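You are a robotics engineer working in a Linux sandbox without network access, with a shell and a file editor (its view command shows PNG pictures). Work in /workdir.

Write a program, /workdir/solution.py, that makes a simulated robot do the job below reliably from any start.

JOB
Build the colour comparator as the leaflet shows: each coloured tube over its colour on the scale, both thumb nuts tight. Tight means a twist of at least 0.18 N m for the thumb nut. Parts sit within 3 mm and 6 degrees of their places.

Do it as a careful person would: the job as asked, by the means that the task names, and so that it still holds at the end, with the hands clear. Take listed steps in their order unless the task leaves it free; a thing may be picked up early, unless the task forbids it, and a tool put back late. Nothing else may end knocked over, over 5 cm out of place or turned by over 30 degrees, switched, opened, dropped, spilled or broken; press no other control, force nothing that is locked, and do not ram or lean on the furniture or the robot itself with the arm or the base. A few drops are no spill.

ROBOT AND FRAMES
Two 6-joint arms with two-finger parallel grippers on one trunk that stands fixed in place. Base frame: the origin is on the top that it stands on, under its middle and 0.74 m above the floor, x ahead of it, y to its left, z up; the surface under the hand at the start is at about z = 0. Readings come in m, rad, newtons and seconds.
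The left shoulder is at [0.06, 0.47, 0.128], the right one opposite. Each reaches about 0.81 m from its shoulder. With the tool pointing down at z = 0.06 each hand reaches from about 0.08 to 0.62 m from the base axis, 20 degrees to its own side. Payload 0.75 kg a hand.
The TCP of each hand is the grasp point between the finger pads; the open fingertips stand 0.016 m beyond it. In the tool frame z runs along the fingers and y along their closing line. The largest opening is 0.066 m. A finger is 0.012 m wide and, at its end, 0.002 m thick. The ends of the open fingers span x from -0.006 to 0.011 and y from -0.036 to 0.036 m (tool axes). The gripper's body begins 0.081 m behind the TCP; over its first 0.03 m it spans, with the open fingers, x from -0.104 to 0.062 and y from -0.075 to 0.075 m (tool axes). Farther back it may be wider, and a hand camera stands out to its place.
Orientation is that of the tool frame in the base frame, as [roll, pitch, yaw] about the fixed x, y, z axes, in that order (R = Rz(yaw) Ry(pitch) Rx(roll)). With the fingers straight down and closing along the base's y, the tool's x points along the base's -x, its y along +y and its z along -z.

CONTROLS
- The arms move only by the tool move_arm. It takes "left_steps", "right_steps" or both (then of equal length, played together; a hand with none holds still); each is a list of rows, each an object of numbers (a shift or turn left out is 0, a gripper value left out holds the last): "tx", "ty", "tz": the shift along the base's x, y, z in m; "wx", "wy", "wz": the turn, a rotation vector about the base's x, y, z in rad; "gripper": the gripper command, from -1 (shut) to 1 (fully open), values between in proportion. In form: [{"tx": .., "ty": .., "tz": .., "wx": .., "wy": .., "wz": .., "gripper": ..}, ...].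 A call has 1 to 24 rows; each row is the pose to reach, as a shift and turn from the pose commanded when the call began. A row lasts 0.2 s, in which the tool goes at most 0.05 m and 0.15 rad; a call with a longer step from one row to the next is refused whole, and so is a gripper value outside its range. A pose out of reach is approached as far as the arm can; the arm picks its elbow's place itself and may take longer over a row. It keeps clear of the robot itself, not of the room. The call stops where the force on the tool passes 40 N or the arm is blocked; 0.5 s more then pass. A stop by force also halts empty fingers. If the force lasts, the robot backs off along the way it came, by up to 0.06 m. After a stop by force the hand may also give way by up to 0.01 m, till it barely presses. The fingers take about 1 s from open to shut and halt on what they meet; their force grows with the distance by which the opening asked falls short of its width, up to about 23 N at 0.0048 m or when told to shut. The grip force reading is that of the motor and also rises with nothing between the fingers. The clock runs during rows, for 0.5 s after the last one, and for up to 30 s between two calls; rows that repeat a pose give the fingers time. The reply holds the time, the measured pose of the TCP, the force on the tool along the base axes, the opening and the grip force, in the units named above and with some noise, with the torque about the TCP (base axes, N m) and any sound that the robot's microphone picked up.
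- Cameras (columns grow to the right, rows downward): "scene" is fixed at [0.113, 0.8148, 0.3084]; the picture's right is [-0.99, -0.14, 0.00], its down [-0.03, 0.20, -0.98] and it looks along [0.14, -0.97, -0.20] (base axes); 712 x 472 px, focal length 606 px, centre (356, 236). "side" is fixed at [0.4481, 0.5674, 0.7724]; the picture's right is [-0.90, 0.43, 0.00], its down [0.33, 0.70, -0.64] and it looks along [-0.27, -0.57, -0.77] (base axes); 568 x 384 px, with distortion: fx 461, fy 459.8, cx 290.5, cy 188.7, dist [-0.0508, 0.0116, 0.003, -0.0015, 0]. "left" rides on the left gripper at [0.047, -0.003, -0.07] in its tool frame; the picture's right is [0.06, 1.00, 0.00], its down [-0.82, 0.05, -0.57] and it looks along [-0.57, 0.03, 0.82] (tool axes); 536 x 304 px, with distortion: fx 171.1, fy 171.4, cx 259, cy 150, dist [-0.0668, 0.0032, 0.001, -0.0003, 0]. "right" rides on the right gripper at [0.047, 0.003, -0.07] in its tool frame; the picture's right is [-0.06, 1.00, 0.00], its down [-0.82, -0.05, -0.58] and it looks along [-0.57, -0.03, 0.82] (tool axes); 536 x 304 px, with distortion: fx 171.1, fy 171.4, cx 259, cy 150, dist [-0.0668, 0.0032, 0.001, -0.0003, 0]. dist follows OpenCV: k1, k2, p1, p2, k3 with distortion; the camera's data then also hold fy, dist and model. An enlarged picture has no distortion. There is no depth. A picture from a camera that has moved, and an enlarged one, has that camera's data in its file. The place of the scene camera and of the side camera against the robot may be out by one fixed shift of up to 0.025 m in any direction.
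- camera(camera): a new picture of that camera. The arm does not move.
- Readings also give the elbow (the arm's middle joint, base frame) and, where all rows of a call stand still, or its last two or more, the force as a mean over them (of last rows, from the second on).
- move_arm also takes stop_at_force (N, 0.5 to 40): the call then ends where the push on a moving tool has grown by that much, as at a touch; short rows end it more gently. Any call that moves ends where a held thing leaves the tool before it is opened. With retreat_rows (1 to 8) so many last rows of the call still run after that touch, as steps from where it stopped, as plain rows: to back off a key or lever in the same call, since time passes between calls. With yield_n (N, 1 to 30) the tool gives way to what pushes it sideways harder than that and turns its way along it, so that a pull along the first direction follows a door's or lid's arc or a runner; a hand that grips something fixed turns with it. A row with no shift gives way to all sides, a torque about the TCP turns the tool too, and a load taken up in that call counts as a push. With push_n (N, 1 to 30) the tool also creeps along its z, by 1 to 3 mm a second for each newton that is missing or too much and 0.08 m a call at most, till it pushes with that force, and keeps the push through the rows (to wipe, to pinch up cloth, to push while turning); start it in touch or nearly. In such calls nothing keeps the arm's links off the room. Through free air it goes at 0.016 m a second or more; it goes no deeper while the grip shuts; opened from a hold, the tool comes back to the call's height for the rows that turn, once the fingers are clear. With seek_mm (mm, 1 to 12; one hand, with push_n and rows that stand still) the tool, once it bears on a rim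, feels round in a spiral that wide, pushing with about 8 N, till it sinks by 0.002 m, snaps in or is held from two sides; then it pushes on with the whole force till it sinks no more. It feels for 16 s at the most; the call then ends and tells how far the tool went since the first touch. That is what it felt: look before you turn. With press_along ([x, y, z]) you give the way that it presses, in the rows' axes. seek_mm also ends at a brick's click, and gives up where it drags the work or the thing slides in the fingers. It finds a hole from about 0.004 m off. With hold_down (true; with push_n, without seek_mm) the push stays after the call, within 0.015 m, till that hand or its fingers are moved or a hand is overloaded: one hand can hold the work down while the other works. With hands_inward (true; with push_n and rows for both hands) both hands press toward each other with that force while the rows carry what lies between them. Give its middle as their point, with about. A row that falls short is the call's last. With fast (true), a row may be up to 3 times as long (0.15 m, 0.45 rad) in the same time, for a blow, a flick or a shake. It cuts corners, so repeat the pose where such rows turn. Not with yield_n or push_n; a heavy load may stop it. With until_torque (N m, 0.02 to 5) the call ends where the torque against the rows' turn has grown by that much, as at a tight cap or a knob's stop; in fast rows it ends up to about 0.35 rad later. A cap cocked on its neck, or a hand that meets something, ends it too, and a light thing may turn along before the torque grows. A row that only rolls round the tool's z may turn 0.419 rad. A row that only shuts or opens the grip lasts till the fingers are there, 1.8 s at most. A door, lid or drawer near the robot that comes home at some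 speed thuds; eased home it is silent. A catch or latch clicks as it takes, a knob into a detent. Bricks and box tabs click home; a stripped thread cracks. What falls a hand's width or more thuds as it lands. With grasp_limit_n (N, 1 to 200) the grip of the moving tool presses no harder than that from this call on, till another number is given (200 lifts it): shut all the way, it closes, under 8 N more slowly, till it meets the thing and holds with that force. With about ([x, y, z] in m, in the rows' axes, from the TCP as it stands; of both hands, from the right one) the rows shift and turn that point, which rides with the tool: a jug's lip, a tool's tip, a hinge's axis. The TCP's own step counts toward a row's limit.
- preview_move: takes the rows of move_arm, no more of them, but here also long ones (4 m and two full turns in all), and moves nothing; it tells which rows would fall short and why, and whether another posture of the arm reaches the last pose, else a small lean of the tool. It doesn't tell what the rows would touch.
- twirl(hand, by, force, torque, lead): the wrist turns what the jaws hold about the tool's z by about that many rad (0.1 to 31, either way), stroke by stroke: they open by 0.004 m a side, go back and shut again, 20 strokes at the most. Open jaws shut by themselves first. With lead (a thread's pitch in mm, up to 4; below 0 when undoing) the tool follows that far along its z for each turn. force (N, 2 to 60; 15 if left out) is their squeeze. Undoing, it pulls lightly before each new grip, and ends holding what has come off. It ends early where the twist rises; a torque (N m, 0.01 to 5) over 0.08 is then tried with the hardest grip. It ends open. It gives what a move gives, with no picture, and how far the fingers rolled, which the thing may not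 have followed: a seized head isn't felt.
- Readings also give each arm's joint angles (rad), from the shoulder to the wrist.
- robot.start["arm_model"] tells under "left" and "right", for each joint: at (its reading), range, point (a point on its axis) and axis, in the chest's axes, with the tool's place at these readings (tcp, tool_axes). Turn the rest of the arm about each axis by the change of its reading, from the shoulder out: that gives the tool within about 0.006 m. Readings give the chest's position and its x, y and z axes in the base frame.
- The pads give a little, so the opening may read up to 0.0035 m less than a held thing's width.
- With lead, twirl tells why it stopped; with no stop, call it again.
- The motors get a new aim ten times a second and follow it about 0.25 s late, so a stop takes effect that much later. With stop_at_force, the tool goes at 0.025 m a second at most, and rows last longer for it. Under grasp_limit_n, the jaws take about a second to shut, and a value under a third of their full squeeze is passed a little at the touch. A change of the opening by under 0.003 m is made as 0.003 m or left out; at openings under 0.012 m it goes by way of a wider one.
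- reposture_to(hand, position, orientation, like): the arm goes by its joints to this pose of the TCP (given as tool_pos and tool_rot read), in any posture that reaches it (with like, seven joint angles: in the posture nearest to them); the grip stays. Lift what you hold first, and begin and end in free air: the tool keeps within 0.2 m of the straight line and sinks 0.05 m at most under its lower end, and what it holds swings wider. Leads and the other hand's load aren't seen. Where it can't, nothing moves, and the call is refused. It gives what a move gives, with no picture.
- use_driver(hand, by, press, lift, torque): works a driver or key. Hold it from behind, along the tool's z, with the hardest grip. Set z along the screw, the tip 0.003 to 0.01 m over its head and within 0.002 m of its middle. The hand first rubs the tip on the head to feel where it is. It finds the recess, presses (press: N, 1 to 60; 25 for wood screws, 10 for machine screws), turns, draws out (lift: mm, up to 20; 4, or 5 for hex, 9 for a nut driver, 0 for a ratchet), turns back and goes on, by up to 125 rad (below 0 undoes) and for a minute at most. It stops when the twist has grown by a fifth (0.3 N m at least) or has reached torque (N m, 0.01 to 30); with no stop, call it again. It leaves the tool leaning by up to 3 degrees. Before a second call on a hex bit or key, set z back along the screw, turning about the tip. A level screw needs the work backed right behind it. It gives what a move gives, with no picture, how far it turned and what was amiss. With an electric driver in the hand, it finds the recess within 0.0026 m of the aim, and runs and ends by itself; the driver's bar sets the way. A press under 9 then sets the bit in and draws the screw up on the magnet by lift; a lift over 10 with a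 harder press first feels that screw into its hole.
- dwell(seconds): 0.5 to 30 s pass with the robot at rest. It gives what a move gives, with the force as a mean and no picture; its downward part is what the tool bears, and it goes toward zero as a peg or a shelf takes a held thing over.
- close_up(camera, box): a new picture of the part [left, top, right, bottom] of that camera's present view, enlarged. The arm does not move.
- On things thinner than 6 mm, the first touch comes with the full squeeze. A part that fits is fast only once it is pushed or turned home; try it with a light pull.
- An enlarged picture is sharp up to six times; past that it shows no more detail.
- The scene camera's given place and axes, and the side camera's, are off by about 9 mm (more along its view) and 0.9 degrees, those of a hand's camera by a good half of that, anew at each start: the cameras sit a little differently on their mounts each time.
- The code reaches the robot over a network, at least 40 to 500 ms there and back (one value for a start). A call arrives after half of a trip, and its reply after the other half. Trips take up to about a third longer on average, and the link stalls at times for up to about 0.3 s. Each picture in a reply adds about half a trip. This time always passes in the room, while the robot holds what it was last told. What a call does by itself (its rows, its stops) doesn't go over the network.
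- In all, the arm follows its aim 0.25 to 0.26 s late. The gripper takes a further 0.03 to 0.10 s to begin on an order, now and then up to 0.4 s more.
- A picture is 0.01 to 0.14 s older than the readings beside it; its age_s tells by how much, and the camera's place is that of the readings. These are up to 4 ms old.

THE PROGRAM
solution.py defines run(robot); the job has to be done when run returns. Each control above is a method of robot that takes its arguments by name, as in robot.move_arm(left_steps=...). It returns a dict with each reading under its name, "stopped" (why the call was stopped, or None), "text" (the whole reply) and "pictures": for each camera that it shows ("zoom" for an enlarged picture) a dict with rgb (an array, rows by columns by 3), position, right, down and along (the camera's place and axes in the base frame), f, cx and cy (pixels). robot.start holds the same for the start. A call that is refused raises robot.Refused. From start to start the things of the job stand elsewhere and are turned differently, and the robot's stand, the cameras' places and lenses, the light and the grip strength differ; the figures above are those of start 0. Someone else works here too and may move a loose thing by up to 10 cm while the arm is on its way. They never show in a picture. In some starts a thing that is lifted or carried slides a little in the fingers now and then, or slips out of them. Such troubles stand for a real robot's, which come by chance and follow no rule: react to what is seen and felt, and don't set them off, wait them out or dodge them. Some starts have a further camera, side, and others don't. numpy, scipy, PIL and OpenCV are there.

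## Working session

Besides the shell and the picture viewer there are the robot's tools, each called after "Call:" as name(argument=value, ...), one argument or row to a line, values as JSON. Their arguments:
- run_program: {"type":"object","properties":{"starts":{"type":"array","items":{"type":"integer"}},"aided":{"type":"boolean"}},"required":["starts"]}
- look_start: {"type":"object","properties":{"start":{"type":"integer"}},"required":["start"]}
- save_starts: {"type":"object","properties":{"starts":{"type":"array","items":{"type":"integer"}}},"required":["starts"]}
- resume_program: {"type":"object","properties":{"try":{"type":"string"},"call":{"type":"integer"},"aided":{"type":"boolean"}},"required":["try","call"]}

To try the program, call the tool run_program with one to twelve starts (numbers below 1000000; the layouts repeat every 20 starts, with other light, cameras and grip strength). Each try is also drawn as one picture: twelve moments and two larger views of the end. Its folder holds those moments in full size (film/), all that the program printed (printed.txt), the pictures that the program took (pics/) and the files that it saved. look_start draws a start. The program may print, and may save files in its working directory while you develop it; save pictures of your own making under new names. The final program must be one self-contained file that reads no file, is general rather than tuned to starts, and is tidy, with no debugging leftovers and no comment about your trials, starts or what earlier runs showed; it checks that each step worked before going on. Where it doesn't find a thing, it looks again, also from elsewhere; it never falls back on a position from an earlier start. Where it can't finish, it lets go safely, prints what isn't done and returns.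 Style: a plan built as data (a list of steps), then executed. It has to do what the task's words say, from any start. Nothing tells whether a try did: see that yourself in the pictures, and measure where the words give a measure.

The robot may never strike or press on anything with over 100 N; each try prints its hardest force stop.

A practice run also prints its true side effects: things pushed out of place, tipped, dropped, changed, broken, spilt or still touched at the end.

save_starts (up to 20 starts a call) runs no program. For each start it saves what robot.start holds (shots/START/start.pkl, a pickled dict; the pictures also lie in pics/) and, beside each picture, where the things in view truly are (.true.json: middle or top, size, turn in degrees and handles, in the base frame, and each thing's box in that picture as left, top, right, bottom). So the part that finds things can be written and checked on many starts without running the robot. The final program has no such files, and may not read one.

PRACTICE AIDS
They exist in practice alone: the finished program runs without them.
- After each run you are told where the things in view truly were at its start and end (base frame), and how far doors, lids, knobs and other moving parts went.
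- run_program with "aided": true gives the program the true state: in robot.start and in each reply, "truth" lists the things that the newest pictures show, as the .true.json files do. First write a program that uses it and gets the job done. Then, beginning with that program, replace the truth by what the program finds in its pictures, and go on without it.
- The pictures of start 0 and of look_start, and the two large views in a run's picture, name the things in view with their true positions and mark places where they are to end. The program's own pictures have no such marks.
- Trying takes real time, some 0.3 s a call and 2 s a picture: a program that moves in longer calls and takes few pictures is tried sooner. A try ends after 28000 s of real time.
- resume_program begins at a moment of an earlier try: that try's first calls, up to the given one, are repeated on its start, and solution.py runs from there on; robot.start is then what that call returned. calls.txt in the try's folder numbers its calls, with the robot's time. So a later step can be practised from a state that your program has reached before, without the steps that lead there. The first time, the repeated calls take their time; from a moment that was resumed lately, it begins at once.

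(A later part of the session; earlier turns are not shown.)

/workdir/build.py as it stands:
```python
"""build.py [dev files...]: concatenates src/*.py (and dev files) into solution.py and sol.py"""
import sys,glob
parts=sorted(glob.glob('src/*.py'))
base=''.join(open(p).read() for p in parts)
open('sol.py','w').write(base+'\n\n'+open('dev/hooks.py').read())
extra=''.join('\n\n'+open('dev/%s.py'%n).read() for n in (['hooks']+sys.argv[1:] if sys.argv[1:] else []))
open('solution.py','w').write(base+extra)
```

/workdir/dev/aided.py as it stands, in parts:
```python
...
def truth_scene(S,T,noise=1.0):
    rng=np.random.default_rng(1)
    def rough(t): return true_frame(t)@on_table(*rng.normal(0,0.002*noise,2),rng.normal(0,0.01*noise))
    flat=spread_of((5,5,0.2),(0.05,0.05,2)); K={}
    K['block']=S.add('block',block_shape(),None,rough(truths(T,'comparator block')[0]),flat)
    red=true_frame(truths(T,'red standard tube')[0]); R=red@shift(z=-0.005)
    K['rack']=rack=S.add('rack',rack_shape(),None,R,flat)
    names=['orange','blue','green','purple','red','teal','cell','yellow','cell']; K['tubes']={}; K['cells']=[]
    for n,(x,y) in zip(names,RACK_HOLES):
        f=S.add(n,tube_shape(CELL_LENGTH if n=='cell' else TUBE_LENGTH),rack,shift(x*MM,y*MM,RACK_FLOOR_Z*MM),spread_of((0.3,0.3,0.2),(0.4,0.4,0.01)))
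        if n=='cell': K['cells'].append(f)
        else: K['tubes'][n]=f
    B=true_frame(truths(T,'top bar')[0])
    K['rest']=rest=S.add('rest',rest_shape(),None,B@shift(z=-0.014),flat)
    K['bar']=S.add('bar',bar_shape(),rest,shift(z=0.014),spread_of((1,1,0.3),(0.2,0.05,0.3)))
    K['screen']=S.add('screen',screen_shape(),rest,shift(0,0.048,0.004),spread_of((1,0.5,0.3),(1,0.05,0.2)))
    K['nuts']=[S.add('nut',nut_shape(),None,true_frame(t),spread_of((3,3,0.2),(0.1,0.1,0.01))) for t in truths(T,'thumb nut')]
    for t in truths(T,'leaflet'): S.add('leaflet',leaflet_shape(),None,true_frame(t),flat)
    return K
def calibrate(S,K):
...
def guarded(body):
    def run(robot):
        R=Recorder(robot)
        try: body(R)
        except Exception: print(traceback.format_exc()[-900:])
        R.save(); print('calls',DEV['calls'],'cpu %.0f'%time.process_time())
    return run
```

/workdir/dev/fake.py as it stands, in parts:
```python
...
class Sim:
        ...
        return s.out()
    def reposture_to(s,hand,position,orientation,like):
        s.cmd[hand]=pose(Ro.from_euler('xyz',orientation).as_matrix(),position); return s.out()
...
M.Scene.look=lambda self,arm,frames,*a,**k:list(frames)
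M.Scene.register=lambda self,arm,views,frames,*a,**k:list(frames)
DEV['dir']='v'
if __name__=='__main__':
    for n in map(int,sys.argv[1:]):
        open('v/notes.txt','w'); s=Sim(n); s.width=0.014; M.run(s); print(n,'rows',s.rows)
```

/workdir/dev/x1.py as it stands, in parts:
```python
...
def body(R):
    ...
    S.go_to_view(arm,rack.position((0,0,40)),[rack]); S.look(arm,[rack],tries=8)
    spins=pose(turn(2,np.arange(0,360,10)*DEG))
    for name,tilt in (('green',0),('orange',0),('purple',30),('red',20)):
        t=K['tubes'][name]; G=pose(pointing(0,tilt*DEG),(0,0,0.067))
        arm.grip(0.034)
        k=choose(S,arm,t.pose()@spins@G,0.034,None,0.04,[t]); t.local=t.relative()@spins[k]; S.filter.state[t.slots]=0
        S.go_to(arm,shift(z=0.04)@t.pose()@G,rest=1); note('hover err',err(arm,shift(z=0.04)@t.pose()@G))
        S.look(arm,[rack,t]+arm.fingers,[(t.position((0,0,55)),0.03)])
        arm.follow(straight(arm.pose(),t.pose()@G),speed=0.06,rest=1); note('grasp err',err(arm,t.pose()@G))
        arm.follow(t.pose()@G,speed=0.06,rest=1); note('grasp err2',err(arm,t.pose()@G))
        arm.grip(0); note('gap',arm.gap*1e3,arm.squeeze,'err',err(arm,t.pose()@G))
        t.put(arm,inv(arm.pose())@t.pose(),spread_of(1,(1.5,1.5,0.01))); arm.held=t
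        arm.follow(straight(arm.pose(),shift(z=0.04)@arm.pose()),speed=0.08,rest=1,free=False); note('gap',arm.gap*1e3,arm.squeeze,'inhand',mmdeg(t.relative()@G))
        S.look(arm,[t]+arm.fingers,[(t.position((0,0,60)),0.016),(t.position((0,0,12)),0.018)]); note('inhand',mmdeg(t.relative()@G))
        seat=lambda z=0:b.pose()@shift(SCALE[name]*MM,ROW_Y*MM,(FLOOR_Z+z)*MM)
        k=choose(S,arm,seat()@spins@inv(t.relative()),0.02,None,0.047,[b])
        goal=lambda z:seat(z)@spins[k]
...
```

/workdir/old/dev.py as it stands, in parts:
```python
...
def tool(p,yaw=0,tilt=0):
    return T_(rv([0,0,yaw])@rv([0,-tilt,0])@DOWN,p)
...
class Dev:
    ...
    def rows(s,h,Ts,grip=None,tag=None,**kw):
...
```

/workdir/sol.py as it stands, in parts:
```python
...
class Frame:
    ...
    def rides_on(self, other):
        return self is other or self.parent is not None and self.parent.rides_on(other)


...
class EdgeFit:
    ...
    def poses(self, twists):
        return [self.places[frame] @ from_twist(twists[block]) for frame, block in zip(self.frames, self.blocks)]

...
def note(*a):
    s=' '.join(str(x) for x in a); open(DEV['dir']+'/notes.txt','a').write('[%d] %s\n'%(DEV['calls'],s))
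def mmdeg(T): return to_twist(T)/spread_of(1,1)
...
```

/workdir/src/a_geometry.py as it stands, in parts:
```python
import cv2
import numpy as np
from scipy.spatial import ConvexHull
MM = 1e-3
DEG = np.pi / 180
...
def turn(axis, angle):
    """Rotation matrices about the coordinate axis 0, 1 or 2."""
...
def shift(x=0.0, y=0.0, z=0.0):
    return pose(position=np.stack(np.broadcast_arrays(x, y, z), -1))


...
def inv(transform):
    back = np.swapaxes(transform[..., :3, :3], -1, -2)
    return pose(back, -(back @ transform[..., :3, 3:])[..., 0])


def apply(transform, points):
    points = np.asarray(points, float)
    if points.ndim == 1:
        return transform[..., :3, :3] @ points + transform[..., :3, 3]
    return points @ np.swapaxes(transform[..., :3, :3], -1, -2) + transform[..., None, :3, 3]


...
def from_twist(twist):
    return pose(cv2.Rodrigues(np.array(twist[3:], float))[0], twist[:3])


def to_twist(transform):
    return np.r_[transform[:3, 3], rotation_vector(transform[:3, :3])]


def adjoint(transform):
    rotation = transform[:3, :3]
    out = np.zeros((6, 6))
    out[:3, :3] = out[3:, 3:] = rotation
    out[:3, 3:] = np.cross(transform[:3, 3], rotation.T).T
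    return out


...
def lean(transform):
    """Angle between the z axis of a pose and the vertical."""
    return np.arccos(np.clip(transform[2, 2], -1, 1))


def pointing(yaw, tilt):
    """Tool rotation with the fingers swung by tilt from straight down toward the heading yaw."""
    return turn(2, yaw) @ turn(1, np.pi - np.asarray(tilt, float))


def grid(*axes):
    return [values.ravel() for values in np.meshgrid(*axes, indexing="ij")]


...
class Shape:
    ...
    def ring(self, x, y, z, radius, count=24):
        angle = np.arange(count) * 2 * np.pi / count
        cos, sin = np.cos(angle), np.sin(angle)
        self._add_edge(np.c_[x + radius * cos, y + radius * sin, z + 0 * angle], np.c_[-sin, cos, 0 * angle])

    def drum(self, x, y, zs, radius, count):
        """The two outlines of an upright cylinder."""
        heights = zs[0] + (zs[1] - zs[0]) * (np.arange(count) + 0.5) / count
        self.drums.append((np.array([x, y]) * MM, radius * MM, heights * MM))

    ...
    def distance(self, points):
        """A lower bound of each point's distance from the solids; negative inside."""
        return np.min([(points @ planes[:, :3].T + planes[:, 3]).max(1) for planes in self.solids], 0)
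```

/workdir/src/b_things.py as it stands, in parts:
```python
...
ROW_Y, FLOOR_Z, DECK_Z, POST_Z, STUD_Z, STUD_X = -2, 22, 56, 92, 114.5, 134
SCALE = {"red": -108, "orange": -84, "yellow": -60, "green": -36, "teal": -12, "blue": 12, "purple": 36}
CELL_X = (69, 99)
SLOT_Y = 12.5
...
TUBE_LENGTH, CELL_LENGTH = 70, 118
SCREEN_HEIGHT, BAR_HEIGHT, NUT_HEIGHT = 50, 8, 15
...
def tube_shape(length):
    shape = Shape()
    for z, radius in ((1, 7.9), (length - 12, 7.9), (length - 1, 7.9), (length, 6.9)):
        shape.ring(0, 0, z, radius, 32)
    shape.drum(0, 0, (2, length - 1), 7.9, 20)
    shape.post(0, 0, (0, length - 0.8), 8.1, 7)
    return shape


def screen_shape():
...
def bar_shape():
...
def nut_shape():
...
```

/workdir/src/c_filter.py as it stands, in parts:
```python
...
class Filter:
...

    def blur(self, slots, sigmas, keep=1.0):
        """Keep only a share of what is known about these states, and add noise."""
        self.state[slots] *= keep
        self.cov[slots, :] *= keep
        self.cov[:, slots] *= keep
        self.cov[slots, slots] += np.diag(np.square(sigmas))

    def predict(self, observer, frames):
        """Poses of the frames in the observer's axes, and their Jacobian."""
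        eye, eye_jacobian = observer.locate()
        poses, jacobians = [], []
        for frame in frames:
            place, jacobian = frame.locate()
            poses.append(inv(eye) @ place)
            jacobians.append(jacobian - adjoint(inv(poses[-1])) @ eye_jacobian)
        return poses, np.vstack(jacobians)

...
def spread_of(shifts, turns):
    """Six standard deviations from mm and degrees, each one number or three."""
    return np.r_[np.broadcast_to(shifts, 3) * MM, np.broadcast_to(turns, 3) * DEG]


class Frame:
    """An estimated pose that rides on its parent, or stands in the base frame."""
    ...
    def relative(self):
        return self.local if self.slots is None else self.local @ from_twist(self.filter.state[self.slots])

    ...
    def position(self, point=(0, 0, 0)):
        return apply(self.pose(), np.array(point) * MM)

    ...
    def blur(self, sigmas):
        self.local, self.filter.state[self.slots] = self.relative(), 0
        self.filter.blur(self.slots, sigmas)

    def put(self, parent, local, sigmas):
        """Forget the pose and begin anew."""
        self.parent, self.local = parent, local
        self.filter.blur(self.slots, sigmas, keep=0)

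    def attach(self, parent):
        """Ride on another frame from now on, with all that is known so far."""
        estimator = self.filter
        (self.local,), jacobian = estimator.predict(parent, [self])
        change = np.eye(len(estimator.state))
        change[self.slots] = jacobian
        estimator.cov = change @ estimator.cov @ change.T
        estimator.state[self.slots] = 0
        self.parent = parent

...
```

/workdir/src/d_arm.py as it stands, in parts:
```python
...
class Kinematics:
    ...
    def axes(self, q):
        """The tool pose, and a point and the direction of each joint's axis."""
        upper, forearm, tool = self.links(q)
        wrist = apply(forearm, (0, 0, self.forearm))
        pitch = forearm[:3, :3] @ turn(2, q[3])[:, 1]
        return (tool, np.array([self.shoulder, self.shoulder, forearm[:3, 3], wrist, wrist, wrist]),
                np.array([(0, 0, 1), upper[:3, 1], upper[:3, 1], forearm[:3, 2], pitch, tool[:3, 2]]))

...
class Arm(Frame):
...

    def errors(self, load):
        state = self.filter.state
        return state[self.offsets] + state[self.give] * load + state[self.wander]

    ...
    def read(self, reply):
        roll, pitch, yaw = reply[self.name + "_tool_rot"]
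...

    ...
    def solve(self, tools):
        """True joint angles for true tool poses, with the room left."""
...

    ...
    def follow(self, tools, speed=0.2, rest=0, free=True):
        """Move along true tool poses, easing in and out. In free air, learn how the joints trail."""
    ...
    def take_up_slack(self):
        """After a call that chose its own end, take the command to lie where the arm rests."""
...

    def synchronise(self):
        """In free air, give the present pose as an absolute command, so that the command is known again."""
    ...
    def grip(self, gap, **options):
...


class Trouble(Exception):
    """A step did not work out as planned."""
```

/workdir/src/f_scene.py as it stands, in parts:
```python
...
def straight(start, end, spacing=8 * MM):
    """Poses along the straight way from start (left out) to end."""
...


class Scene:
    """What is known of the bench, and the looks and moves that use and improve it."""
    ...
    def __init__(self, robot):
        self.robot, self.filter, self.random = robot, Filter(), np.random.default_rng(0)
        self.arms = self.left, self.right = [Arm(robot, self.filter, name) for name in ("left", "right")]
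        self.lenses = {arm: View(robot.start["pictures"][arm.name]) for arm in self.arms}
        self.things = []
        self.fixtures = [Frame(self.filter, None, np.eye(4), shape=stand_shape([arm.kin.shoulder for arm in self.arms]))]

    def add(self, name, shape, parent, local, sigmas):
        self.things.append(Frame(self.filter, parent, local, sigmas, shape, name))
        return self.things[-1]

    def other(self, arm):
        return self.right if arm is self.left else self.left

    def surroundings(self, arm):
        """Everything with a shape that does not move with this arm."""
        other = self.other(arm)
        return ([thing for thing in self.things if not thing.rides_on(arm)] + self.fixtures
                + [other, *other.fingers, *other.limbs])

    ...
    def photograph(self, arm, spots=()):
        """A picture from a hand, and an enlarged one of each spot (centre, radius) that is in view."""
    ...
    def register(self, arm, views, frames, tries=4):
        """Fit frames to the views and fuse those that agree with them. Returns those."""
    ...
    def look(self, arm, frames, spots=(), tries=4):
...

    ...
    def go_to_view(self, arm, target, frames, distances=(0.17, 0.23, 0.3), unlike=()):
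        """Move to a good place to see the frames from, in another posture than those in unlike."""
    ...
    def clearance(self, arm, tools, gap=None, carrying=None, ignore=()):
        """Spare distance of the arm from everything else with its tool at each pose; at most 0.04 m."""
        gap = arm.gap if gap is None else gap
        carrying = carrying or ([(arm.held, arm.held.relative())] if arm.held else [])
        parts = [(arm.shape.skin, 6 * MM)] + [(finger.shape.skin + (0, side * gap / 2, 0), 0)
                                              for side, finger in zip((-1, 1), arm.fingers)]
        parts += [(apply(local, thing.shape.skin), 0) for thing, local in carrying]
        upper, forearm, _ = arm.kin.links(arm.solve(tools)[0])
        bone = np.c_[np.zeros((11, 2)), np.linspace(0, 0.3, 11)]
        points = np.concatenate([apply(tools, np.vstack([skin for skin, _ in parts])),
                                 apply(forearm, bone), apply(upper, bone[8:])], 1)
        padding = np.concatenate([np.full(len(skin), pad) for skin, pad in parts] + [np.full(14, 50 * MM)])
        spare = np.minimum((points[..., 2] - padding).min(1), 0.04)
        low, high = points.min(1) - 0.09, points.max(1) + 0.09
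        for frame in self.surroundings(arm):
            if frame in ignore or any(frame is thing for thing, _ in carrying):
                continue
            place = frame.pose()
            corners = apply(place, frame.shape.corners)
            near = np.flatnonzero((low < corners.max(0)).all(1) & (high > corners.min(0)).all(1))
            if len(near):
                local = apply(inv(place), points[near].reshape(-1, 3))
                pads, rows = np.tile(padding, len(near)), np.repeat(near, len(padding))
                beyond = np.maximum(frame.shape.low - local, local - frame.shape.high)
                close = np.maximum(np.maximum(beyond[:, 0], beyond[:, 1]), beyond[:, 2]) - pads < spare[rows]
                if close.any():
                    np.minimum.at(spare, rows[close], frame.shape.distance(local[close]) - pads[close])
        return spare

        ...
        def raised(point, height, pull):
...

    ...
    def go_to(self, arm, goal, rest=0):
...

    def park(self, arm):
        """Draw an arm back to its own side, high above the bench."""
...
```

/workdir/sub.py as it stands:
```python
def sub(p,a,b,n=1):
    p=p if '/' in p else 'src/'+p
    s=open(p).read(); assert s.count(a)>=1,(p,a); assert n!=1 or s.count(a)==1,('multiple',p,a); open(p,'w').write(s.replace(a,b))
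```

View /workdir/v/a.png

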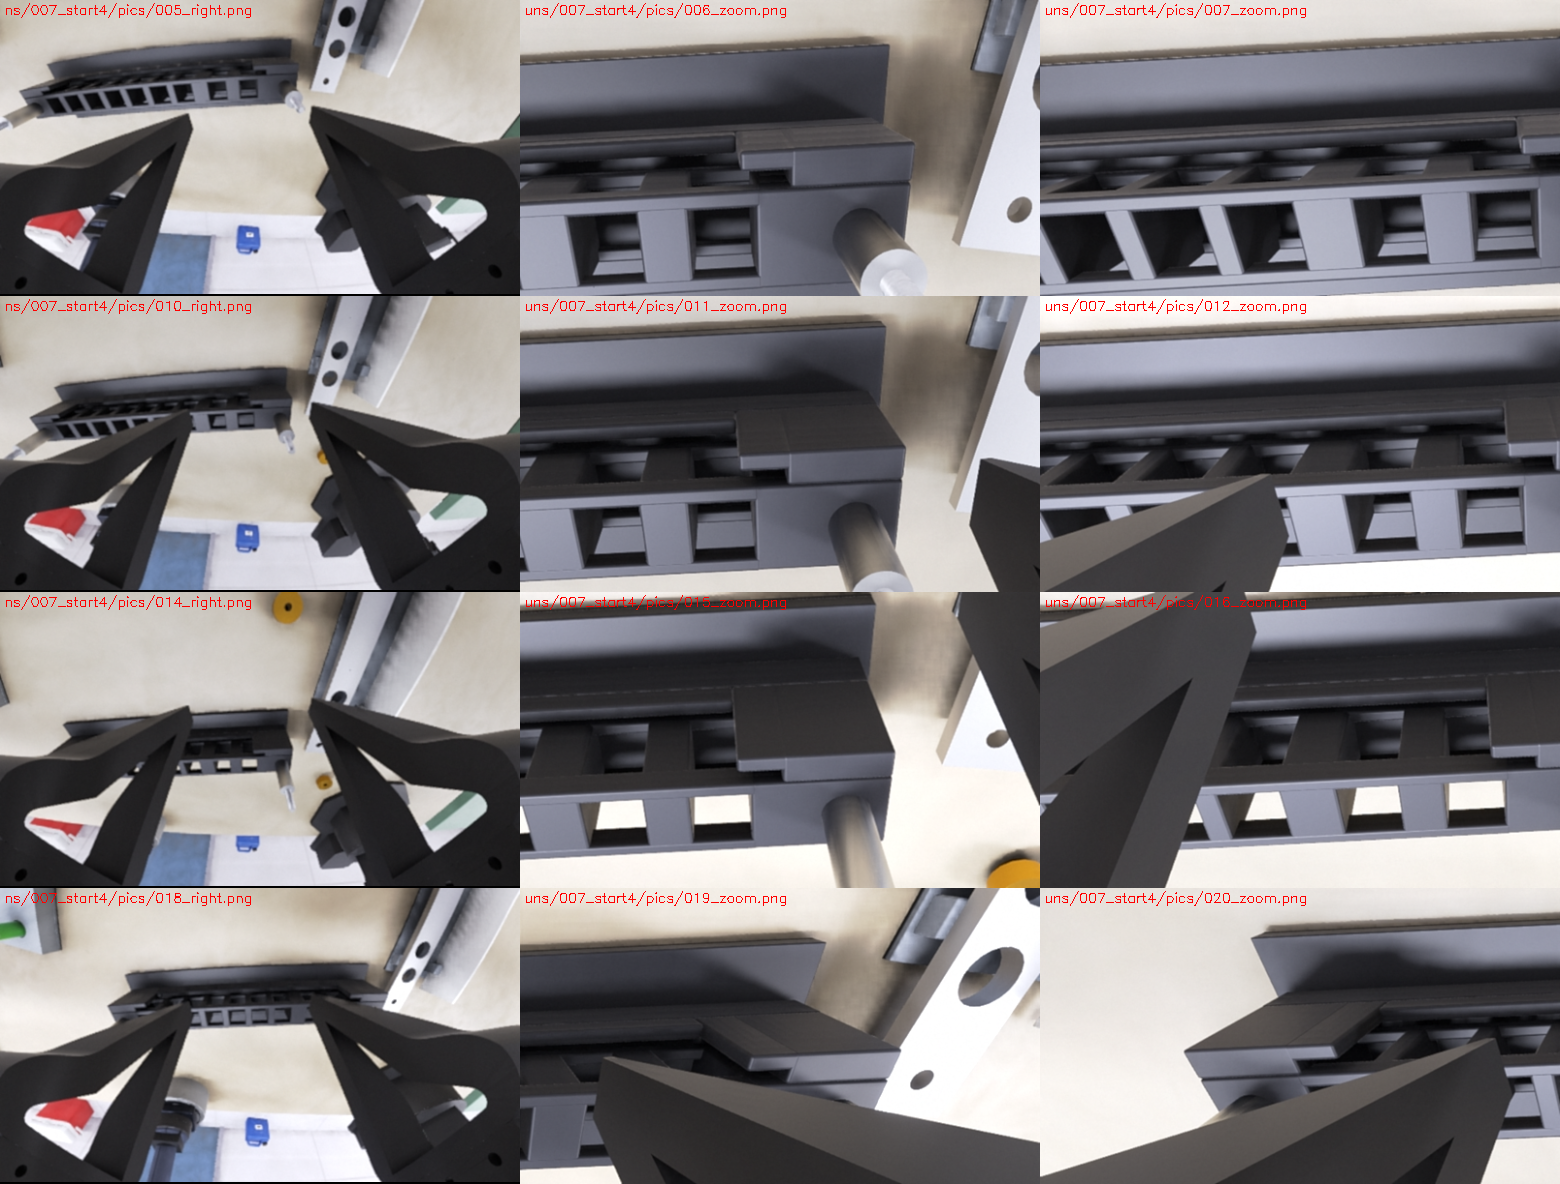

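```bash
cd /workdir && python3 - <<'EOF'
from sub import sub
sub('b_things.py','''    for z, radius in ((1, 7.9), (length - 12, 7.9), (length - 1, 7.9), (length, 6.9)):
        shape.ring(0, 0, z, radius, 32)
    shape.drum(0, 0, (2, length - 1), 7.9, 20)''','''    for z, radius in ((2, 7.92), (length - 13.15, 7.92), (length - 1.15, 7.92), (length, 7.02)):
        shape.ring(0, 0, z, radius, 32)
    shape.drum(0, 0, (2, length - 1), 7.92, 20)''')
sub('c_filter.py','''    def blur(self, slots, sigmas, keep=1.0):
        """Keep only a share of what is known about these states, and add noise."""
        self.state[slots] *= keep
        self.cov[slots, :] *= keep
        self.cov[:, slots] *= keep
        self.cov[slots, slots] += np.diag(np.square(sigmas))''','''    def blur(self, slots, sigmas, keep=1.0):
        """Keep only a share of what is known about these states, and add noise: sigmas, or a root of its covariance."""
        root = np.diag(sigmas) if np.ndim(sigmas) == 1 else sigmas
        self.state[slots] *= keep
        self.cov[slots, :] *= keep
        self.cov[:, slots] *= keep
        self.cov[slots, slots] += root @ root.T''')
sub('f_scene.py','''    def add(self, name, shape, parent, local, sigmas):
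        self.things.append(Frame(self.filter, parent, local, sigmas, shape, name))
        return self.things[-1]
''','''    def add(self, name, shape, parent, local, sigmas):
        self.things.append(Frame(self.filter, parent, local, sigmas, shape, name))
        return self.things[-1]

    def add_part(self, name, kind, parent, local, sigmas):
        self.things.append(Part(self.filter, parent, local, sigmas, kind, name))
        return self.things[-1]
''')
sub('a_geometry.py','import cv2\n','from dataclasses import dataclass\n\nimport cv2\n')
EOF
cat > src/c_parts.py <<'EOF'


# ---------------------------------------------------------------- parts and their seats

PAD = np.array([2, 0, 8]) * MM


@dataclass(frozen=True)
class Kind:
    """How one kind of part is handled; lengths in mm, angles in degrees."""

    shape: Shape
    width: float
    opening: float
    pad_height: float
    lift: float
    spins: int
    spots: tuple
    tilts: tuple = (0,)
    offsets: tuple = (0,)

    def symmetries(self):
        return pose(turn(2, np.arange(self.spins) * 2 * np.pi / self.spins))

    def grasps(self):
        """Tool poses in the part's axes and how awkward each is, the easiest first."""
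        yaw, tilt, offset = grid((0, np.pi) if self.spins == 1 else (0,), self.tilts, self.offsets)
        rotation = pointing(yaw, tilt * DEG)
        tools = pose(rotation, np.c_[offset, 0 * offset, self.pad_height + 0 * offset] * MM - rotation @ PAD)
        costs = np.square(tilt / 35) + np.square(offset / 35)
        order = np.argsort(costs, kind="stable")
        return tools[order], costs[order]


TUBE = Kind(tube_shape(TUBE_LENGTH), 16, 34, 60, 34, 24, ((0, 0, 5, 20), (0, 0, 60, 18)), (0, 15, 30, 45))
CELL = Kind(tube_shape(CELL_LENGTH), 16, 34, 106, 34, 24, ((0, 0, 5, 20), (0, 0, 108, 18)), (0, 15, 30, 45, 55))
SCREEN = Kind(screen_shape(), 3, 26, 42, 30, 2, ((-108, 0, 20, 40), (108, 0, 20, 40), (0, 0, 30, 45)),
              (-10, 0, 10, 20, 30, 40, 50), (-70, -50, -25, 0, 25, 50, 70))
BAR = Kind(bar_shape(), 30, 50, 3, 25, 1, ((-STUD_X, 0, 4, 25), (STUD_X, 0, 4, 25), (84, 0, 8, 35)),
           (-10, 0, 10, 20, 30, 40), (-50, -25, 0, 25, 50))
NUT = Kind(nut_shape(), 26, 46, 12, 25, 24, ((0, 0, 10, 22),))


class Part(Frame):
    """A loose part of the kit."""

    def __init__(self, estimator, parent, local, sigmas, kind, name):
        super().__init__(estimator, parent, local, sigmas, kind.shape, name)
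        self.kind = kind

    def spots(self):
        return [(self.position(spot[:3]), spot[3] * MM) for spot in self.kind.spots]

    def spin(self, symmetry):
        """Name the part's axes anew, by a turn that leaves its shape as it is."""
        self.blur(np.zeros(6))
        self.filter.mix(self.slots, adjoint(inv(symmetry)))
        self.local = self.local @ symmetry

    def pad_noise(self, shifts, turns):
        """Noise of a held part that slides and turns about the pads, given in tool axes."""
        return adjoint(inv(self.relative()) @ shift(*PAD)) * spread_of(shifts, turns)


@dataclass(frozen=True)
class Entry:
    """A way into a seat. Each stage is (x, y, z, tip) in mm and degrees: where the leading end, half a span
    from the part's middle, lies from its seated place, and by how much the other end is raised."""

    hover: tuple
    gate: tuple
    inside: tuple
    tolerance: float
    span: float = 0

    def pose(self, stage, lead):
        x, y, z, tip = stage
        end = lead * self.span / 2 * MM
        return shift(end + lead * x * MM, y * MM, z * MM) @ pose(turn(1, lead * tip * DEG)) @ shift(-end)


POCKET = Entry((0, 0, 48, 0), (0, 0, 38, 0), ((0, 0, 25, 0),), 1.2)
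BAR_HOLE = Entry((0, 0, 92, 0), (0, 0, 82, 0), ((0, 0, 69, 0), (0, 0, 40, 0), (0, 0, 24, 0)), 1.3)
SLOT = Entry((-15, 2, 46, 6), (-15, 2, 38, 6), ((-15, 2, 24, 6), (-15, -1.7, 23, 6), (0.3, -1.5, 22, 6), (1, -1.3, 20, 0)),
             1.8, 230)
STUDS = Entry((0, 0, 36, 1.5), (0, 0, 26.5, 1.5), ((0, 0, 19, 1.5), (0, 0, 8, 0.5)), 0.9, 2 * STUD_X)
THREAD = Entry((0, 0, 27, 0), (0, 0, 18.5, 0), (), 0.8)
TABLE = Entry((0, 0, 25, 0), (0, 0, 8, 0), (), 5)


@dataclass(frozen=True)
class Seat:
    """Where a part is to stand: a pose on a holder, or on the bench if there is none."""

    holder: Frame
    local: np.ndarray
    entry: Entry

    def pose(self):
        return self.local if self.holder is None else self.holder.pose() @ self.local
EOF
python3 - <<'EOF'
import os; os.chdir('/workdir')
from sub import sub
sub('c_filter.py','''    def predict(self, observer, frames):''','''    def mix(self, slots, rows):
        """Replace these states by new ones that depend on them, or on all states, by rows."""
        change = np.eye(len(self.state))
        change[slots, slots if rows.shape[1] == 6 else slice(None)] = rows
        self.cov = change @ self.cov @ change.T

    def predict(self, observer, frames):''')
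sub('c_filter.py','''        estimator = self.filter
        (self.local,), jacobian = estimator.predict(parent, [self])
        change = np.eye(len(estimator.state))
        change[self.slots] = jacobian
        estimator.cov = change @ estimator.cov @ change.T
        estimator.state[self.slots] = 0
        self.parent = parent''','''        (self.local,), jacobian = self.filter.predict(parent, [self])
        self.filter.mix(self.slots, jacobian)
        self.filter.state[self.slots] = 0
        self.parent = parent''')
EOF
cat > src/g_handling.py <<'EOF'


# ---------------------------------------------------------------- picking and placing

class Handler(Scene):
    """Picks parts up and puts them into their seats."""

    HOVER = 35 * MM

    # -- choosing

    def strain(self, arm, tools, gap, ignore):
        """How awkward each way (a row of tool poses) is for the arm; infinite where it cannot go."""
        joints, room = arm.solve(tools)
        room = room.min(1)
        strain = np.where(room > 0.03, 0.05 / (room + 0.02).clip(0.01) + 0.25 * np.abs(joints[:, 0, 3])
                          + 0.03 * np.abs(joints[:, 0, 5]), np.inf)
        spare = np.full(len(tools), np.inf)
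        for stage in range(tools.shape[1]):
            open_ways = np.flatnonzero(np.isfinite(strain) & (spare > 1 * MM))
            if len(open_ways):
                found = self.clearance(arm, tools[open_ways, stage], gap, carrying=[], ignore=ignore)
                spare[open_ways] = np.minimum(spare[open_ways], found)
        return np.where(spare > 1 * MM, strain + 4 * MM / spare.clip(1 * MM), np.inf)

    def ways_to_take(self, arm, part, grasp, place=None):
        """The strain of taking the part with this grasp, for each of its symmetries."""
        tools = (part.pose() if place is None else place) @ part.kind.symmetries() @ grasp
        ways = shift(z=np.array([0, 0.5, 1]) * self.HOVER) @ tools[:, None]
        return self.strain(arm, ways, part.kind.opening * MM, [part])

    def ways_to_put(self, arm, part, grasp, seat):
        """The strain of seating the part from this grasp, for each of its symmetries."""
        ways, entry = [], seat.entry
        for symmetry in part.kind.symmetries():
            lead = leading_end(symmetry @ grasp)
            stages = [np.eye(4), entry.pose(entry.gate, lead), entry.pose(entry.hover, lead)]
            ways.append(seat.pose() @ stages @ symmetry @ grasp)
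        return self.strain(arm, np.array(ways), (part.kind.width + 8) * MM, [part])

    def choose_grasp(self, part, seat, place=None):
        """The least strain with which one arm can bring the part to the seat, that arm, and its grasp."""
        best = (np.inf, None, None)
        for grasp, cost in zip(*part.kind.grasps()):
            for arm in self.arms:
                if cost + 0.5 < best[0]:
                    strain = cost + self.ways_to_take(arm, part, grasp, place).min()
                    if strain < best[0]:
                        strain += self.ways_to_put(arm, part, grasp, seat).min()
                    if strain < best[0]:
                        best = (strain, arm, grasp)
        return best

    def choose_relay(self, part, seat):
        """A free place on the bench where one arm can leave the part for the other."""
        x, y, yaw = grid(np.arange(0.1, 0.5, 0.04), np.arange(-0.16, 0.17, 0.04), [0] if part.kind.spins > 2 else np.arange(6) * np.pi / 3)
        places = pose(turn(2, yaw), np.c_[x, y, 0 * x])
        skin = apply(places, part.shape.skin).reshape(-1, 3)
        spare = np.min([frame.shape.distance(apply(inv(frame.pose()), skin)).reshape(len(places), -1).min(1)
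                        for frame in self.things + self.fixtures if frame is not part], 0)
        merit = spare.clip(max=0.07) - 0.3 * np.abs(y) - 0.1 * np.abs(x - 0.25)
        best = (np.inf, None)
        for place in places[[k for k in np.argsort(-merit) if spare[k] > 0.025][:16]]:
            relay = Seat(None, place, TABLE)
            strain = self.choose_grasp(part, seat, place)[0]
            if strain < best[0]:
                strain += self.choose_grasp(part, relay)[0]
            if strain < best[0]:
                best = (strain, relay)
        return best

    # -- picking

    def pick(self, arm, part, grasp):
        kind = part.kind
        self.park(self.other(arm))
        arm.grip(kind.opening * MM)
        strain = self.ways_to_take(arm, part, grasp)
        part.spin(kind.symmetries()[strain.argmin()])
        self.go_to(arm, shift(z=self.HOVER) @ part.pose() @ grasp, rest=1)
        frames = [part] if part.parent is None else [part.parent, part]
        if part not in self.look(arm, frames, part.spots(), tries=8):
            raise Trouble(f"the {part.name} is not where it was")
        arm.follow(straight(arm.pose(), shift(z=20 * MM) @ part.pose() @ grasp), speed=0.06, rest=1)
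        self.look(arm, frames, part.spots())
        arm.follow(straight(arm.pose(), part.pose() @ grasp), speed=0.04, rest=1, free=False)
        note('grasp err', mmdeg(inv(part.pose() @ grasp) @ arm.pose()))
        arm.grip(0)
        note('gap', arm.gap / MM, arm.squeeze)
        if abs(arm.gap / MM - kind.width + 1.2) > 2.5:
            raise Trouble(f"the fingers missed the {part.name}")
        off = to_twist(inv(grasp) @ inv(part.pose()) @ arm.pose()) * (1, 0, 1, 0, 1, 0)
        part.put(arm, inv(grasp @ from_twist(off)), np.zeros(6))
        part.blur(part.pad_noise((1, 0.25, 1), (0.4, 1.5, 0.3)))
        arm.held = part
        arm.follow(straight(arm.pose(), shift(z=kind.lift * MM) @ arm.pose()), speed=0.06, rest=1, free=False)
        self.look_in_hand(arm)
        note('in hand', mmdeg(part.relative() @ grasp), 'gap', arm.gap / MM)

    def look_in_hand(self, arm, holder=None):
        """See where the held part is in the fingers, where it may have slid, and against its holder."""
        part = arm.held
        if arm.gap / MM < part.kind.width - 2.5:
            raise Trouble(f"the {part.name} has left the fingers")
        views = self.photograph(arm, part.spots())
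        if holder is not None and not self.register(arm, views, [holder]):
            note('holder not seen')
        for slide, tries in ((0.7, 3), (4, 16)):
            part.blur(part.pad_noise((slide, 0.03, slide), (0.03, slide, 0.03)))
            if self.register(arm, views, [part], tries):
                return
        raise Trouble(f"the {part.name} is not seen in the fingers")

    # -- placing

    def bring(self, arm, places, **options):
        """Move so that the held part goes along straight ways through these poses."""
        tools = [arm.pose()]
        for place in np.reshape(places, (-1, 4, 4)):
            tools += list(straight(tools[-1], place @ inv(arm.held.relative()), 4 * MM))
        arm.follow(np.array(tools[1:]), rest=1, **options)

    def place(self, arm, seat):
        part, entry = arm.held, seat.entry
        strain = self.ways_to_put(arm, part, inv(part.relative()), seat)
        if not np.isfinite(strain.min()):
            raise Trouble(f"the {part.name} cannot be seated from this grasp")
        symmetry = part.kind.symmetries()[strain.argmin()]
        lead = leading_end(symmetry @ inv(part.relative()))
        ends = np.array([(side * entry.span / 2 * MM, 0, 0) for side in (-1, 1)])

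        def at(stage):
            return seat.pose() @ entry.pose(stage, lead) @ symmetry

        def miss(stage):
            out = (apply(part.pose(), ends) - apply(at(stage), ends)) @ seat.pose()[:3, :3] / MM
            note('miss', stage, out.ravel(), 'lean %.1f' % (lean(inv(at(stage)) @ part.pose()) / DEG))
            return out

        self.go_to(arm, at(entry.hover) @ inv(part.relative()), rest=1)
        self.look_in_hand(arm, seat.holder)
        miss(entry.hover)
        for attempt in range(10):
            self.bring(arm, at(entry.hover), speed=0.04)
            self.bring(arm, at(entry.gate), speed=0.025)
            miss(entry.gate)
            self.look_in_hand(arm, seat.holder)
            if np.linalg.norm(miss(entry.gate)[:, :2], axis=1).max() > entry.tolerance * (1 + 0.15 * attempt):
                continue
            if not entry.inside:
                break
            for stage in entry.inside:
                self.bring(arm, at(stage), speed=0.02, free=False)
                self.look_in_hand(arm, seat.holder)
                if miss(stage)[:, 2].max() > 4.5:
                    break
            else:
                break
            self.bring(arm, shift(z=(entry.gate[2] - stage[2]) * MM) @ part.pose(), speed=0.03, free=False)
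        else:
            raise Trouble(f"the {part.name} did not go in")
        return at, miss

    def let_go(self, arm, seat):
        part = arm.held
        arm.grip((part.kind.width + 9) * MM)
        arm.held = None
        part.put(seat.holder, seat.local, spread_of((1, 1, 1), (1.5, 1.5, 0.3) if part.kind.spins > 2 else (1.5, 0.3, 0.3)))
        arm.follow(straight(arm.pose(), shift(z=30 * MM) @ arm.pose()), speed=0.06, rest=1, free=False)
        arm.synchronise()
        seen = self.look(arm, [part] if seat.holder is None else [seat.holder, part], part.spots())
        note('seated', part in seen, mmdeg(inv(seat.pose()) @ part.pose()))

    def transfer(self, part, seat):
        strain, arm, grasp = self.choose_grasp(part, seat)
        if strain > 6:
            detour, relay = self.choose_relay(part, seat)
            if detour + 2 < strain:
                note('relay', part.name, '%.1f' % detour, relay.local[:3, 3])
                self.transfer(part, relay)
                strain, arm, grasp = self.choose_grasp(part, seat)
        if arm is None:
            raise Trouble(f"no arm can bring the {part.name} to its place")
        note('==', part.name, arm.name, 'strain %.1f' % strain, 'tilt %.0f' % (180 - lean(grasp) / DEG), 'at', grasp[:3, 3] / MM)
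        self.pick(arm, part, grasp)
        at, miss = self.place(arm, seat)
        if seat.entry is THREAD:
            self.screw_on(arm, seat, at, miss)
        else:
            self.bring(arm, at((0, 0, 2, 0)), speed=0.04, free=False)
            self.bring(arm, at((0, 0, -3, 0)), speed=0.02, free=False)
            miss((0, 0, 0, 0))
        self.let_go(arm, seat)

    def screw_on(self, arm, seat, at, miss):
        for z in (14, 11, 8):
            self.bring(arm, at((0, 0, z, 0)), speed=0.02, free=False)
            self.look_in_hand(arm, seat.holder)
            miss((0, 0, z, 0))
        for k in range(6):
            reply = self.robot.twirl(hand=arm.name, by=25.0, lead=1.0, torque=0.3, force=15)
            arm.read(reply)
            arm.take_up_slack()
            note('twirl', reply['stopped'], reply['text'][:400].replace('\n', ' | '), {k: v for k, v in reply.items() if not k.startswith(('left', 'right', 'chest')) and k not in ('text', 'pictures', 'truth')})
            miss((0, 0, 0, 0))
            self.photograph(arm, arm.held.spots())
            if reply['stopped']:
                break


def leading_end(tool):
    """Which end of a long part, +1 or -1 along x, the camera of a tool with this pose looks toward."""
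    return -1 if tool[0, 0] > 0 else 1
EOF
python3 - <<'EOF'
import os; os.chdir('/workdir')
from sub import sub
sub('f_scene.py',"carrying = carrying or ([(arm.held, arm.held.relative())] if arm.held else [])","if carrying is None:\n            carrying = [(arm.held, arm.held.relative())] if arm.held else []")
sub('dev/aided.py',"S.add(n,tube_shape(CELL_LENGTH if n=='cell' else TUBE_LENGTH),","S.add_part(n,CELL if n=='cell' else TUBE,")
sub('dev/aided.py',"S.add('bar',bar_shape(),","S.add_part('bar',BAR,")
sub('dev/aided.py',"S.add('screen',screen_shape(),","S.add_part('screen',SCREEN,")
sub('dev/aided.py',"S.add('nut',nut_shape(),","S.add_part('nut',NUT,")
sub('dev/fake.py',"M.Scene.register=","M.Scene.photograph=lambda *a,**k:[]\nM.Scene.register=")
sub('dev/fake.py',"    def reposture_to(","    def twirl(s,**k): return {**s.out(),'stopped':'tight','text':''}\n    def reposture_to(")
sub('dev/fake.py',"DEV['dir']='v'","DEV['dir']='v'\n_pick=M.Handler.pick\ndef pick(self,arm,part,grasp):\n    self.robot.r.width=0; g=arm.grip\n    def grip(gap,**k): self.robot.r.width=(part.kind.width-1.2)*MM; g(gap,**k)\n    arm.grip=grip; _pick(self,arm,part,grasp); del arm.grip\nM.Handler.pick=pick")
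sub('dev/fake.py',"open('v/notes.txt','w'); s=Sim(n)","note('#### layout',n); s=Sim(n)")
sub('dev/fake.py',"if __name__=='__main__':\n","if __name__=='__main__':\n    open('v/notes.txt','w')\n")
EOF
cat > dev/x2.py <<'EOF'
def steps(S,K):
    b=K['block']; at=lambda x,y,z:shift(x*MM,y*MM,z*MM)
    out=[(K['screen'],Seat(b,at(0,SLOT_Y,FLOOR_Z),SLOT))]
    out+=[(K['tubes'][c],Seat(b,at(x,ROW_Y,FLOOR_Z),POCKET)) for c,x in SCALE.items()]
    out+=[(K['bar'],Seat(b,at(0,ROW_Y,POST_Z),STUDS))]
    out+=[(n,Seat(b,at(x,ROW_Y,POST_Z+BAR_HEIGHT),THREAD)) for n,x in zip(K['nuts'],(-STUD_X,STUD_X))]
    out+=[(n,Seat(b,at(x,ROW_Y,FLOOR_Z),BAR_HOLE)) for n,x in zip(K['cells'],CELL_X)]
    return out
def survey(S,K):
    for arm,f,z in ((S.left,K['rack'],40),(S.right,K['rest'],20)):
        fr=[f]+([K['bar'],K['screen']] if f is K['rest'] else []); seen=[]
        for k in range(2):
            S.go_to_view(arm,f.position((0,0,z)),fr,unlike=seen); seen.append(arm.q); S.look(arm,fr,[(f.position((0,0,z)),0.12)],tries=10)
        S.park(arm)
SKIP=()
def body(R):
    S=Handler(R); K=truth_scene(S,R.start['truth']); calibrate(S,K); survey(S,K)
    for part,seat in steps(S,K):
        if part.name in SKIP: continue
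        try: S.transfer(part,seat)
        except Trouble as e:
            note('TROUBLE',e); print('trouble',part.name,e)
            if any(a.held for a in S.arms): break
            part.put(seat.holder,seat.local,np.zeros(6)) if hasattr(R.r,'cmd') else None
    for a in S.arms: S.park(a)
run=guarded(body)
EOF
python3 build.py aided x2 && time python3 dev/fake.py 9 && grep -E '==|TROUBLE|relay' v/notes.txt
```

```text
trouble screen no arm can bring the screen to its place
trouble blue the left arm found no free way
calls 106 cpu 24
9 rows 859
[24] TROUBLE no arm can bring the screen to its place
[24] == red left strain 2.3 tilt 15 at [-0.14  0.   68.25]
[39] == orange left strain 2.4 tilt 15 at [-0.14  0.   68.25]
[54] == yellow left strain 2.4 tilt 0 at [ 2.  0. 68.]
[69] == green left strain 2.4 tilt 15 at [-0.14  0.   68.25]
[84] == teal left strain 2.4 tilt 0 at [ 2.  0. 68.]
[99] == blue left strain 2.5 tilt 0 at [ 2.  0. 68.]
[105] TROUBLE the left arm found no free way
real	0m17.142s
user	0m23.636s
sys	0m0.481s
```

```bash
cd /workdir && python3 - <<'EOF'
from sub import sub
f='c_parts.py'
sub(f,"    pad_height: float\n","    tip_height: float\n")
sub(f,"""        tools = pose(rotation, np.c_[offset, 0 * offset, self.pad_height + 0 * offset] * MM - rotation @ PAD)""",
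"""        lowest = ((FINGER_END - PAD) @ rotation[:, 2].T).min(0)
        tools = pose(rotation, np.c_[offset * MM, 0 * offset, self.tip_height * MM - lowest] - rotation @ PAD)""")
sub(f,"PAD = np.array([2, 0, 8]) * MM\n","PAD = np.array([2, 0, 8]) * MM\nFINGER_END = np.array([(-1, 0, 16), (9, 0, 16)]) * MM\n")
sub(f,"16, 34, 60, 34, 24","16, 34, 53, 34, 24"); sub(f,"16, 34, 106, 34","16, 34, 100, 34"); sub(f,"3, 26, 42, 30","3, 26, 37, 30"); sub(f,"30, 50, 3, 25","30, 50, -4, 25"); sub(f,"26, 46, 12, 25","26, 46, 4, 25")
sub(f,"    hover: tuple\n","    above: tuple\n    hover: tuple\n")
sub(f,"POCKET = Entry(","POCKET = Entry((0, 0, 78, 0), ")
sub(f,"BAR_HOLE = Entry(","BAR_HOLE = Entry((0, 0, 101, 0), ")
sub(f,"SLOT = Entry(","SLOT = Entry((-15, 10, 56, 6), ")
sub(f,"STUDS = Entry(","STUDS = Entry((0, 0, 38, 1.5), ")
sub(f,"THREAD = Entry(","THREAD = Entry((0, 0, 29, 0), ")
sub(f,"TABLE = Entry(","TABLE = Entry((0, 0, 35, 0), ")
f='g_handling.py'
sub(f,"entry.pose(entry.gate, lead), entry.pose(entry.hover, lead)]","entry.pose(entry.gate, lead), entry.pose(entry.above, lead)]")
sub(f,"self.go_to(arm, at(entry.hover) @ inv(part.relative()), rest=1)","self.go_to(arm, at(entry.above) @ inv(part.relative()), rest=1)")
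sub(f,"        miss(entry.hover)\n","        miss(entry.above)\n")
EOF
python3 build.py aided x2 && time python3 dev/fake.py 9 && grep -E '==|TROUBLE|relay' v/notes.txt
```

```text
trouble bar no arm can bring the bar to its place
trouble nut no arm can bring the nut to its place
trouble nut no arm can bring the nut to its place
calls 197 cpu 39
9 rows 1358
[24] == screen right strain 1.7 tilt 0 at [ 2.  0. 53.]
[42] == red right strain 3.9 tilt 45 at [-4.24  0.   70.68]
[57] relay orange 2.5 [0.1  0.08 0.  ]
[57] == orange left strain 0.6 tilt 0 at [ 2.  0. 69.]
[72] == orange left strain 1.7 tilt 0 at [ 2.  0. 69.]
[87] == yellow left strain 1.7 tilt 0 at [ 2.  0. 69.]
[102] == green left strain 1.7 tilt 0 at [ 2.  0. 69.]
[117] == teal left strain 1.7 tilt 0 at [ 2.  0. 69.]
[132] == blue left strain 1.9 tilt 15 at [-0.14  0.   70.78]
[147] == purple left strain 2.0 tilt 15 at [-0.14  0.   70.78]
[162] TROUBLE no arm can bring the bar to its place
[162] TROUBLE no arm can bring the nut to its place
[162] TROUBLE no arm can bring the nut to its place
[162] == cell left strain 1.3 tilt 30 at [ -2.27   0.   118.36]
[179] == cell left strain 2.9 tilt 45 at [ -4.24   0.   117.68]
real	0m22.681s
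user	0m38.944s
sys	0m0.365s
```

```bash
cd /workdir && python3 - <<'EOF'
from sub import sub
f='g_handling.py'
sub(f,"""        joints, room = arm.solve(tools)
        room = room.min(1)""","""        ignore = [*ignore, *self.other(arm).body()]
        joints, room = arm.solve(tools)
        room = room.min(1)""")
sub(f,"        if strain > 6:\n","        if strain > 6 and part.kind in (NUT, BAR):\n")
sub('f_scene.py',"""        other = self.other(arm)
        return ([thing for thing in self.things if not thing.rides_on(arm)] + self.fixtures
                + [other, *other.fingers, *other.limbs])""","""        return [thing for thing in self.things if not thing.rides_on(arm)] + self.fixtures + self.other(arm).body()""")
sub('d_arm.py',"    def errors(self, load):","    def body(self):\n        return [self, *self.fingers, *self.limbs]\n\n    def errors(self, load):")
sub('c_parts.py','@dataclass(frozen=True)\nclass Kind','@dataclass(frozen=True, eq=False)\nclass Kind')
EOF
python3 build.py aided x2 && export OMP_NUM_THREADS=1 OPENBLAS_NUM_THREADS=1 && time python3 dev/fake.py 9 4 && grep -E '==|TROUBLE|relay' v/notes.txt
```

```text
calls 236 cpu 10
9 rows 1581
calls 471 cpu 18
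4 rows 1548
[24] == screen right strain 1.7 tilt 0 at [ 2.  0. 53.]
[42] == red left strain 1.7 tilt 0 at [ 2.  0. 69.]
[58] == orange left strain 1.7 tilt 0 at [ 2.  0. 69.]
[73] == yellow left strain 1.7 tilt 0 at [ 2.  0. 69.]
[88] == green left strain 1.7 tilt 0 at [ 2.  0. 69.]
[103] == teal left strain 1.7 tilt 0 at [ 2.  0. 69.]
[118] == blue left strain 1.9 tilt 15 at [-0.14  0.   70.78]
[133] == purple left strain 2.0 tilt 15 at [-0.14  0.   70.78]
[148] == bar right strain 1.2 tilt 0 at [-2.  0. 12.]
[165] == nut right strain 2.5 tilt 0 at [ 2.  0. 20.]
[182] == nut right strain 2.1 tilt 0 at [ 2.  0. 20.]
[199] == cell left strain 1.3 tilt 30 at [ -2.27   0.   118.36]
[217] == cell right strain 2.8 tilt 45 at [ -4.24   0.   117.68]
[261] == screen right strain 1.7 tilt 0 at [ 2.  0. 53.]
[279] == red left strain 1.7 tilt 0 at [ 2.  0. 69.]
[295] == orange left strain 1.7 tilt 0 at [ 2.  0. 69.]
[310] == yellow left strain 1.8 tilt 0 at [ 2.  0. 69.]
[325] == green left strain 2.0 tilt 15 at [-0.14  0.   70.78]
[340] == teal left strain 1.9 tilt 15 at [-0.14  0.   70.78]
[355] == blue left strain 2.6 tilt 30 at [-2.27  0.   71.36]
[370] == purple left strain 2.6 tilt 30 at [-2.27  0.   71.36]
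[385] == bar right strain 1.2 tilt 0 at [-2.  0. 12.]
[402] == nut right strain 2.2 tilt 0 at [ 2.  0. 20.]
[418] == nut right strain 2.2 tilt 0 at [ 2.  0. 20.]
[434] == cell left strain 2.5 tilt 45 at [ -4.24   0.   117.68]
[452] == cell right strain 2.5 tilt 45 at [ -4.24   0.   117.68]
real	0m18.109s
user	0m17.733s
sys	0m0.291s
```

```bash
cd /workdir && python3 build.py aided x2
```

```text
(no output)
```

Call:
run_program(
  starts=[9],
  aided=true,
)

```text
start 9: the program ran to its end; ended at 122 s after 60 calls; force stops 0; side effects: cmp screen is still touched; picture: runs/011_start9/film.png
truly, at the start (base frame, m): comparator block middle [0.193, -0.062, 0.057], turned -93.0 degrees; red standard tube middle [0.152, 0.228, 0.04], turned -85.0 degrees; orange standard tube middle [0.088, 0.272, 0.04], turned -85.0 degrees; yellow standard tube middle [0.212, 0.233, 0.04], turned -85.0 degrees; green standard tube middle [0.097, 0.173, 0.04], turned -85.0 degrees; teal standard tube middle [0.157, 0.178, 0.04], turned -85.0 degrees; blue standard tube middle [0.092, 0.222, 0.04], turned -85.0 degrees; purple standard tube middle [0.148, 0.278, 0.04], turned -85.0 degrees; long sample cell middle [0.207, 0.283, 0.064], turned -85.0 degrees; long sample cell middle [0.216, 0.184, 0.064], turned -85.0 degrees; milky screen middle [0.204, -0.362, 0.029], turned 169.0 degrees; top bar middle [0.213, -0.315, 0.018], turned 169.0 degrees; thumb nut middle [0.102, -0.179, 0.008], turned -46.0 degrees; thumb nut middle [0.308, -0.041, 0.008], turned -39.0 degrees; leaflet middle [0.502, -0.038, 0.133], turned -98.0 degrees; tube block middle [0.152, 0.228, 0.014], turned -85.0 degrees
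truly, at the end (base frame, m): comparator block middle [0.193, -0.062, 0.057], turned -93.0 degrees; red standard tube middle [0.152, 0.228, 0.04], turned -85.0 degrees; orange standard tube middle [0.088, 0.272, 0.04], turned -85.0 degrees; yellow standard tube middle [0.212, 0.233, 0.04], turned -85.0 degrees; green standard tube middle [0.097, 0.173, 0.04], turned -85.0 degrees; teal standard tube middle [0.157, 0.178, 0.04], turned -85.0 degrees; blue standard tube middle [0.092, 0.222, 0.04], turned -85.0 degrees; purple standard tube middle [0.148, 0.278, 0.04], turned -85.0 degrees; long sample cell middle [0.207, 0.283, 0.064], turned -85.0 degrees; long sample cell middle [0.216, 0.184, 0.064], turned -85.0 degrees; milky screen middle [0.28, -0.412, 0.223], turned -166.0 degrees; top bar middle [0.213, -0.316, 0.018], turned 169.0 degrees; thumb nut middle [0.102, -0.179, 0.008], turned -46.0 degrees; thumb nut middle [0.308, -0.041, 0.008], turned -39.0 degrees; parts rest middle [0.208, -0.338, 0.01], turned 169.0 degrees; tube block middle [0.152, 0.228, 0.014], turned -85.0 degrees
trouble screen the screen is not seen in the fingers
calls 60 cpu 9
```

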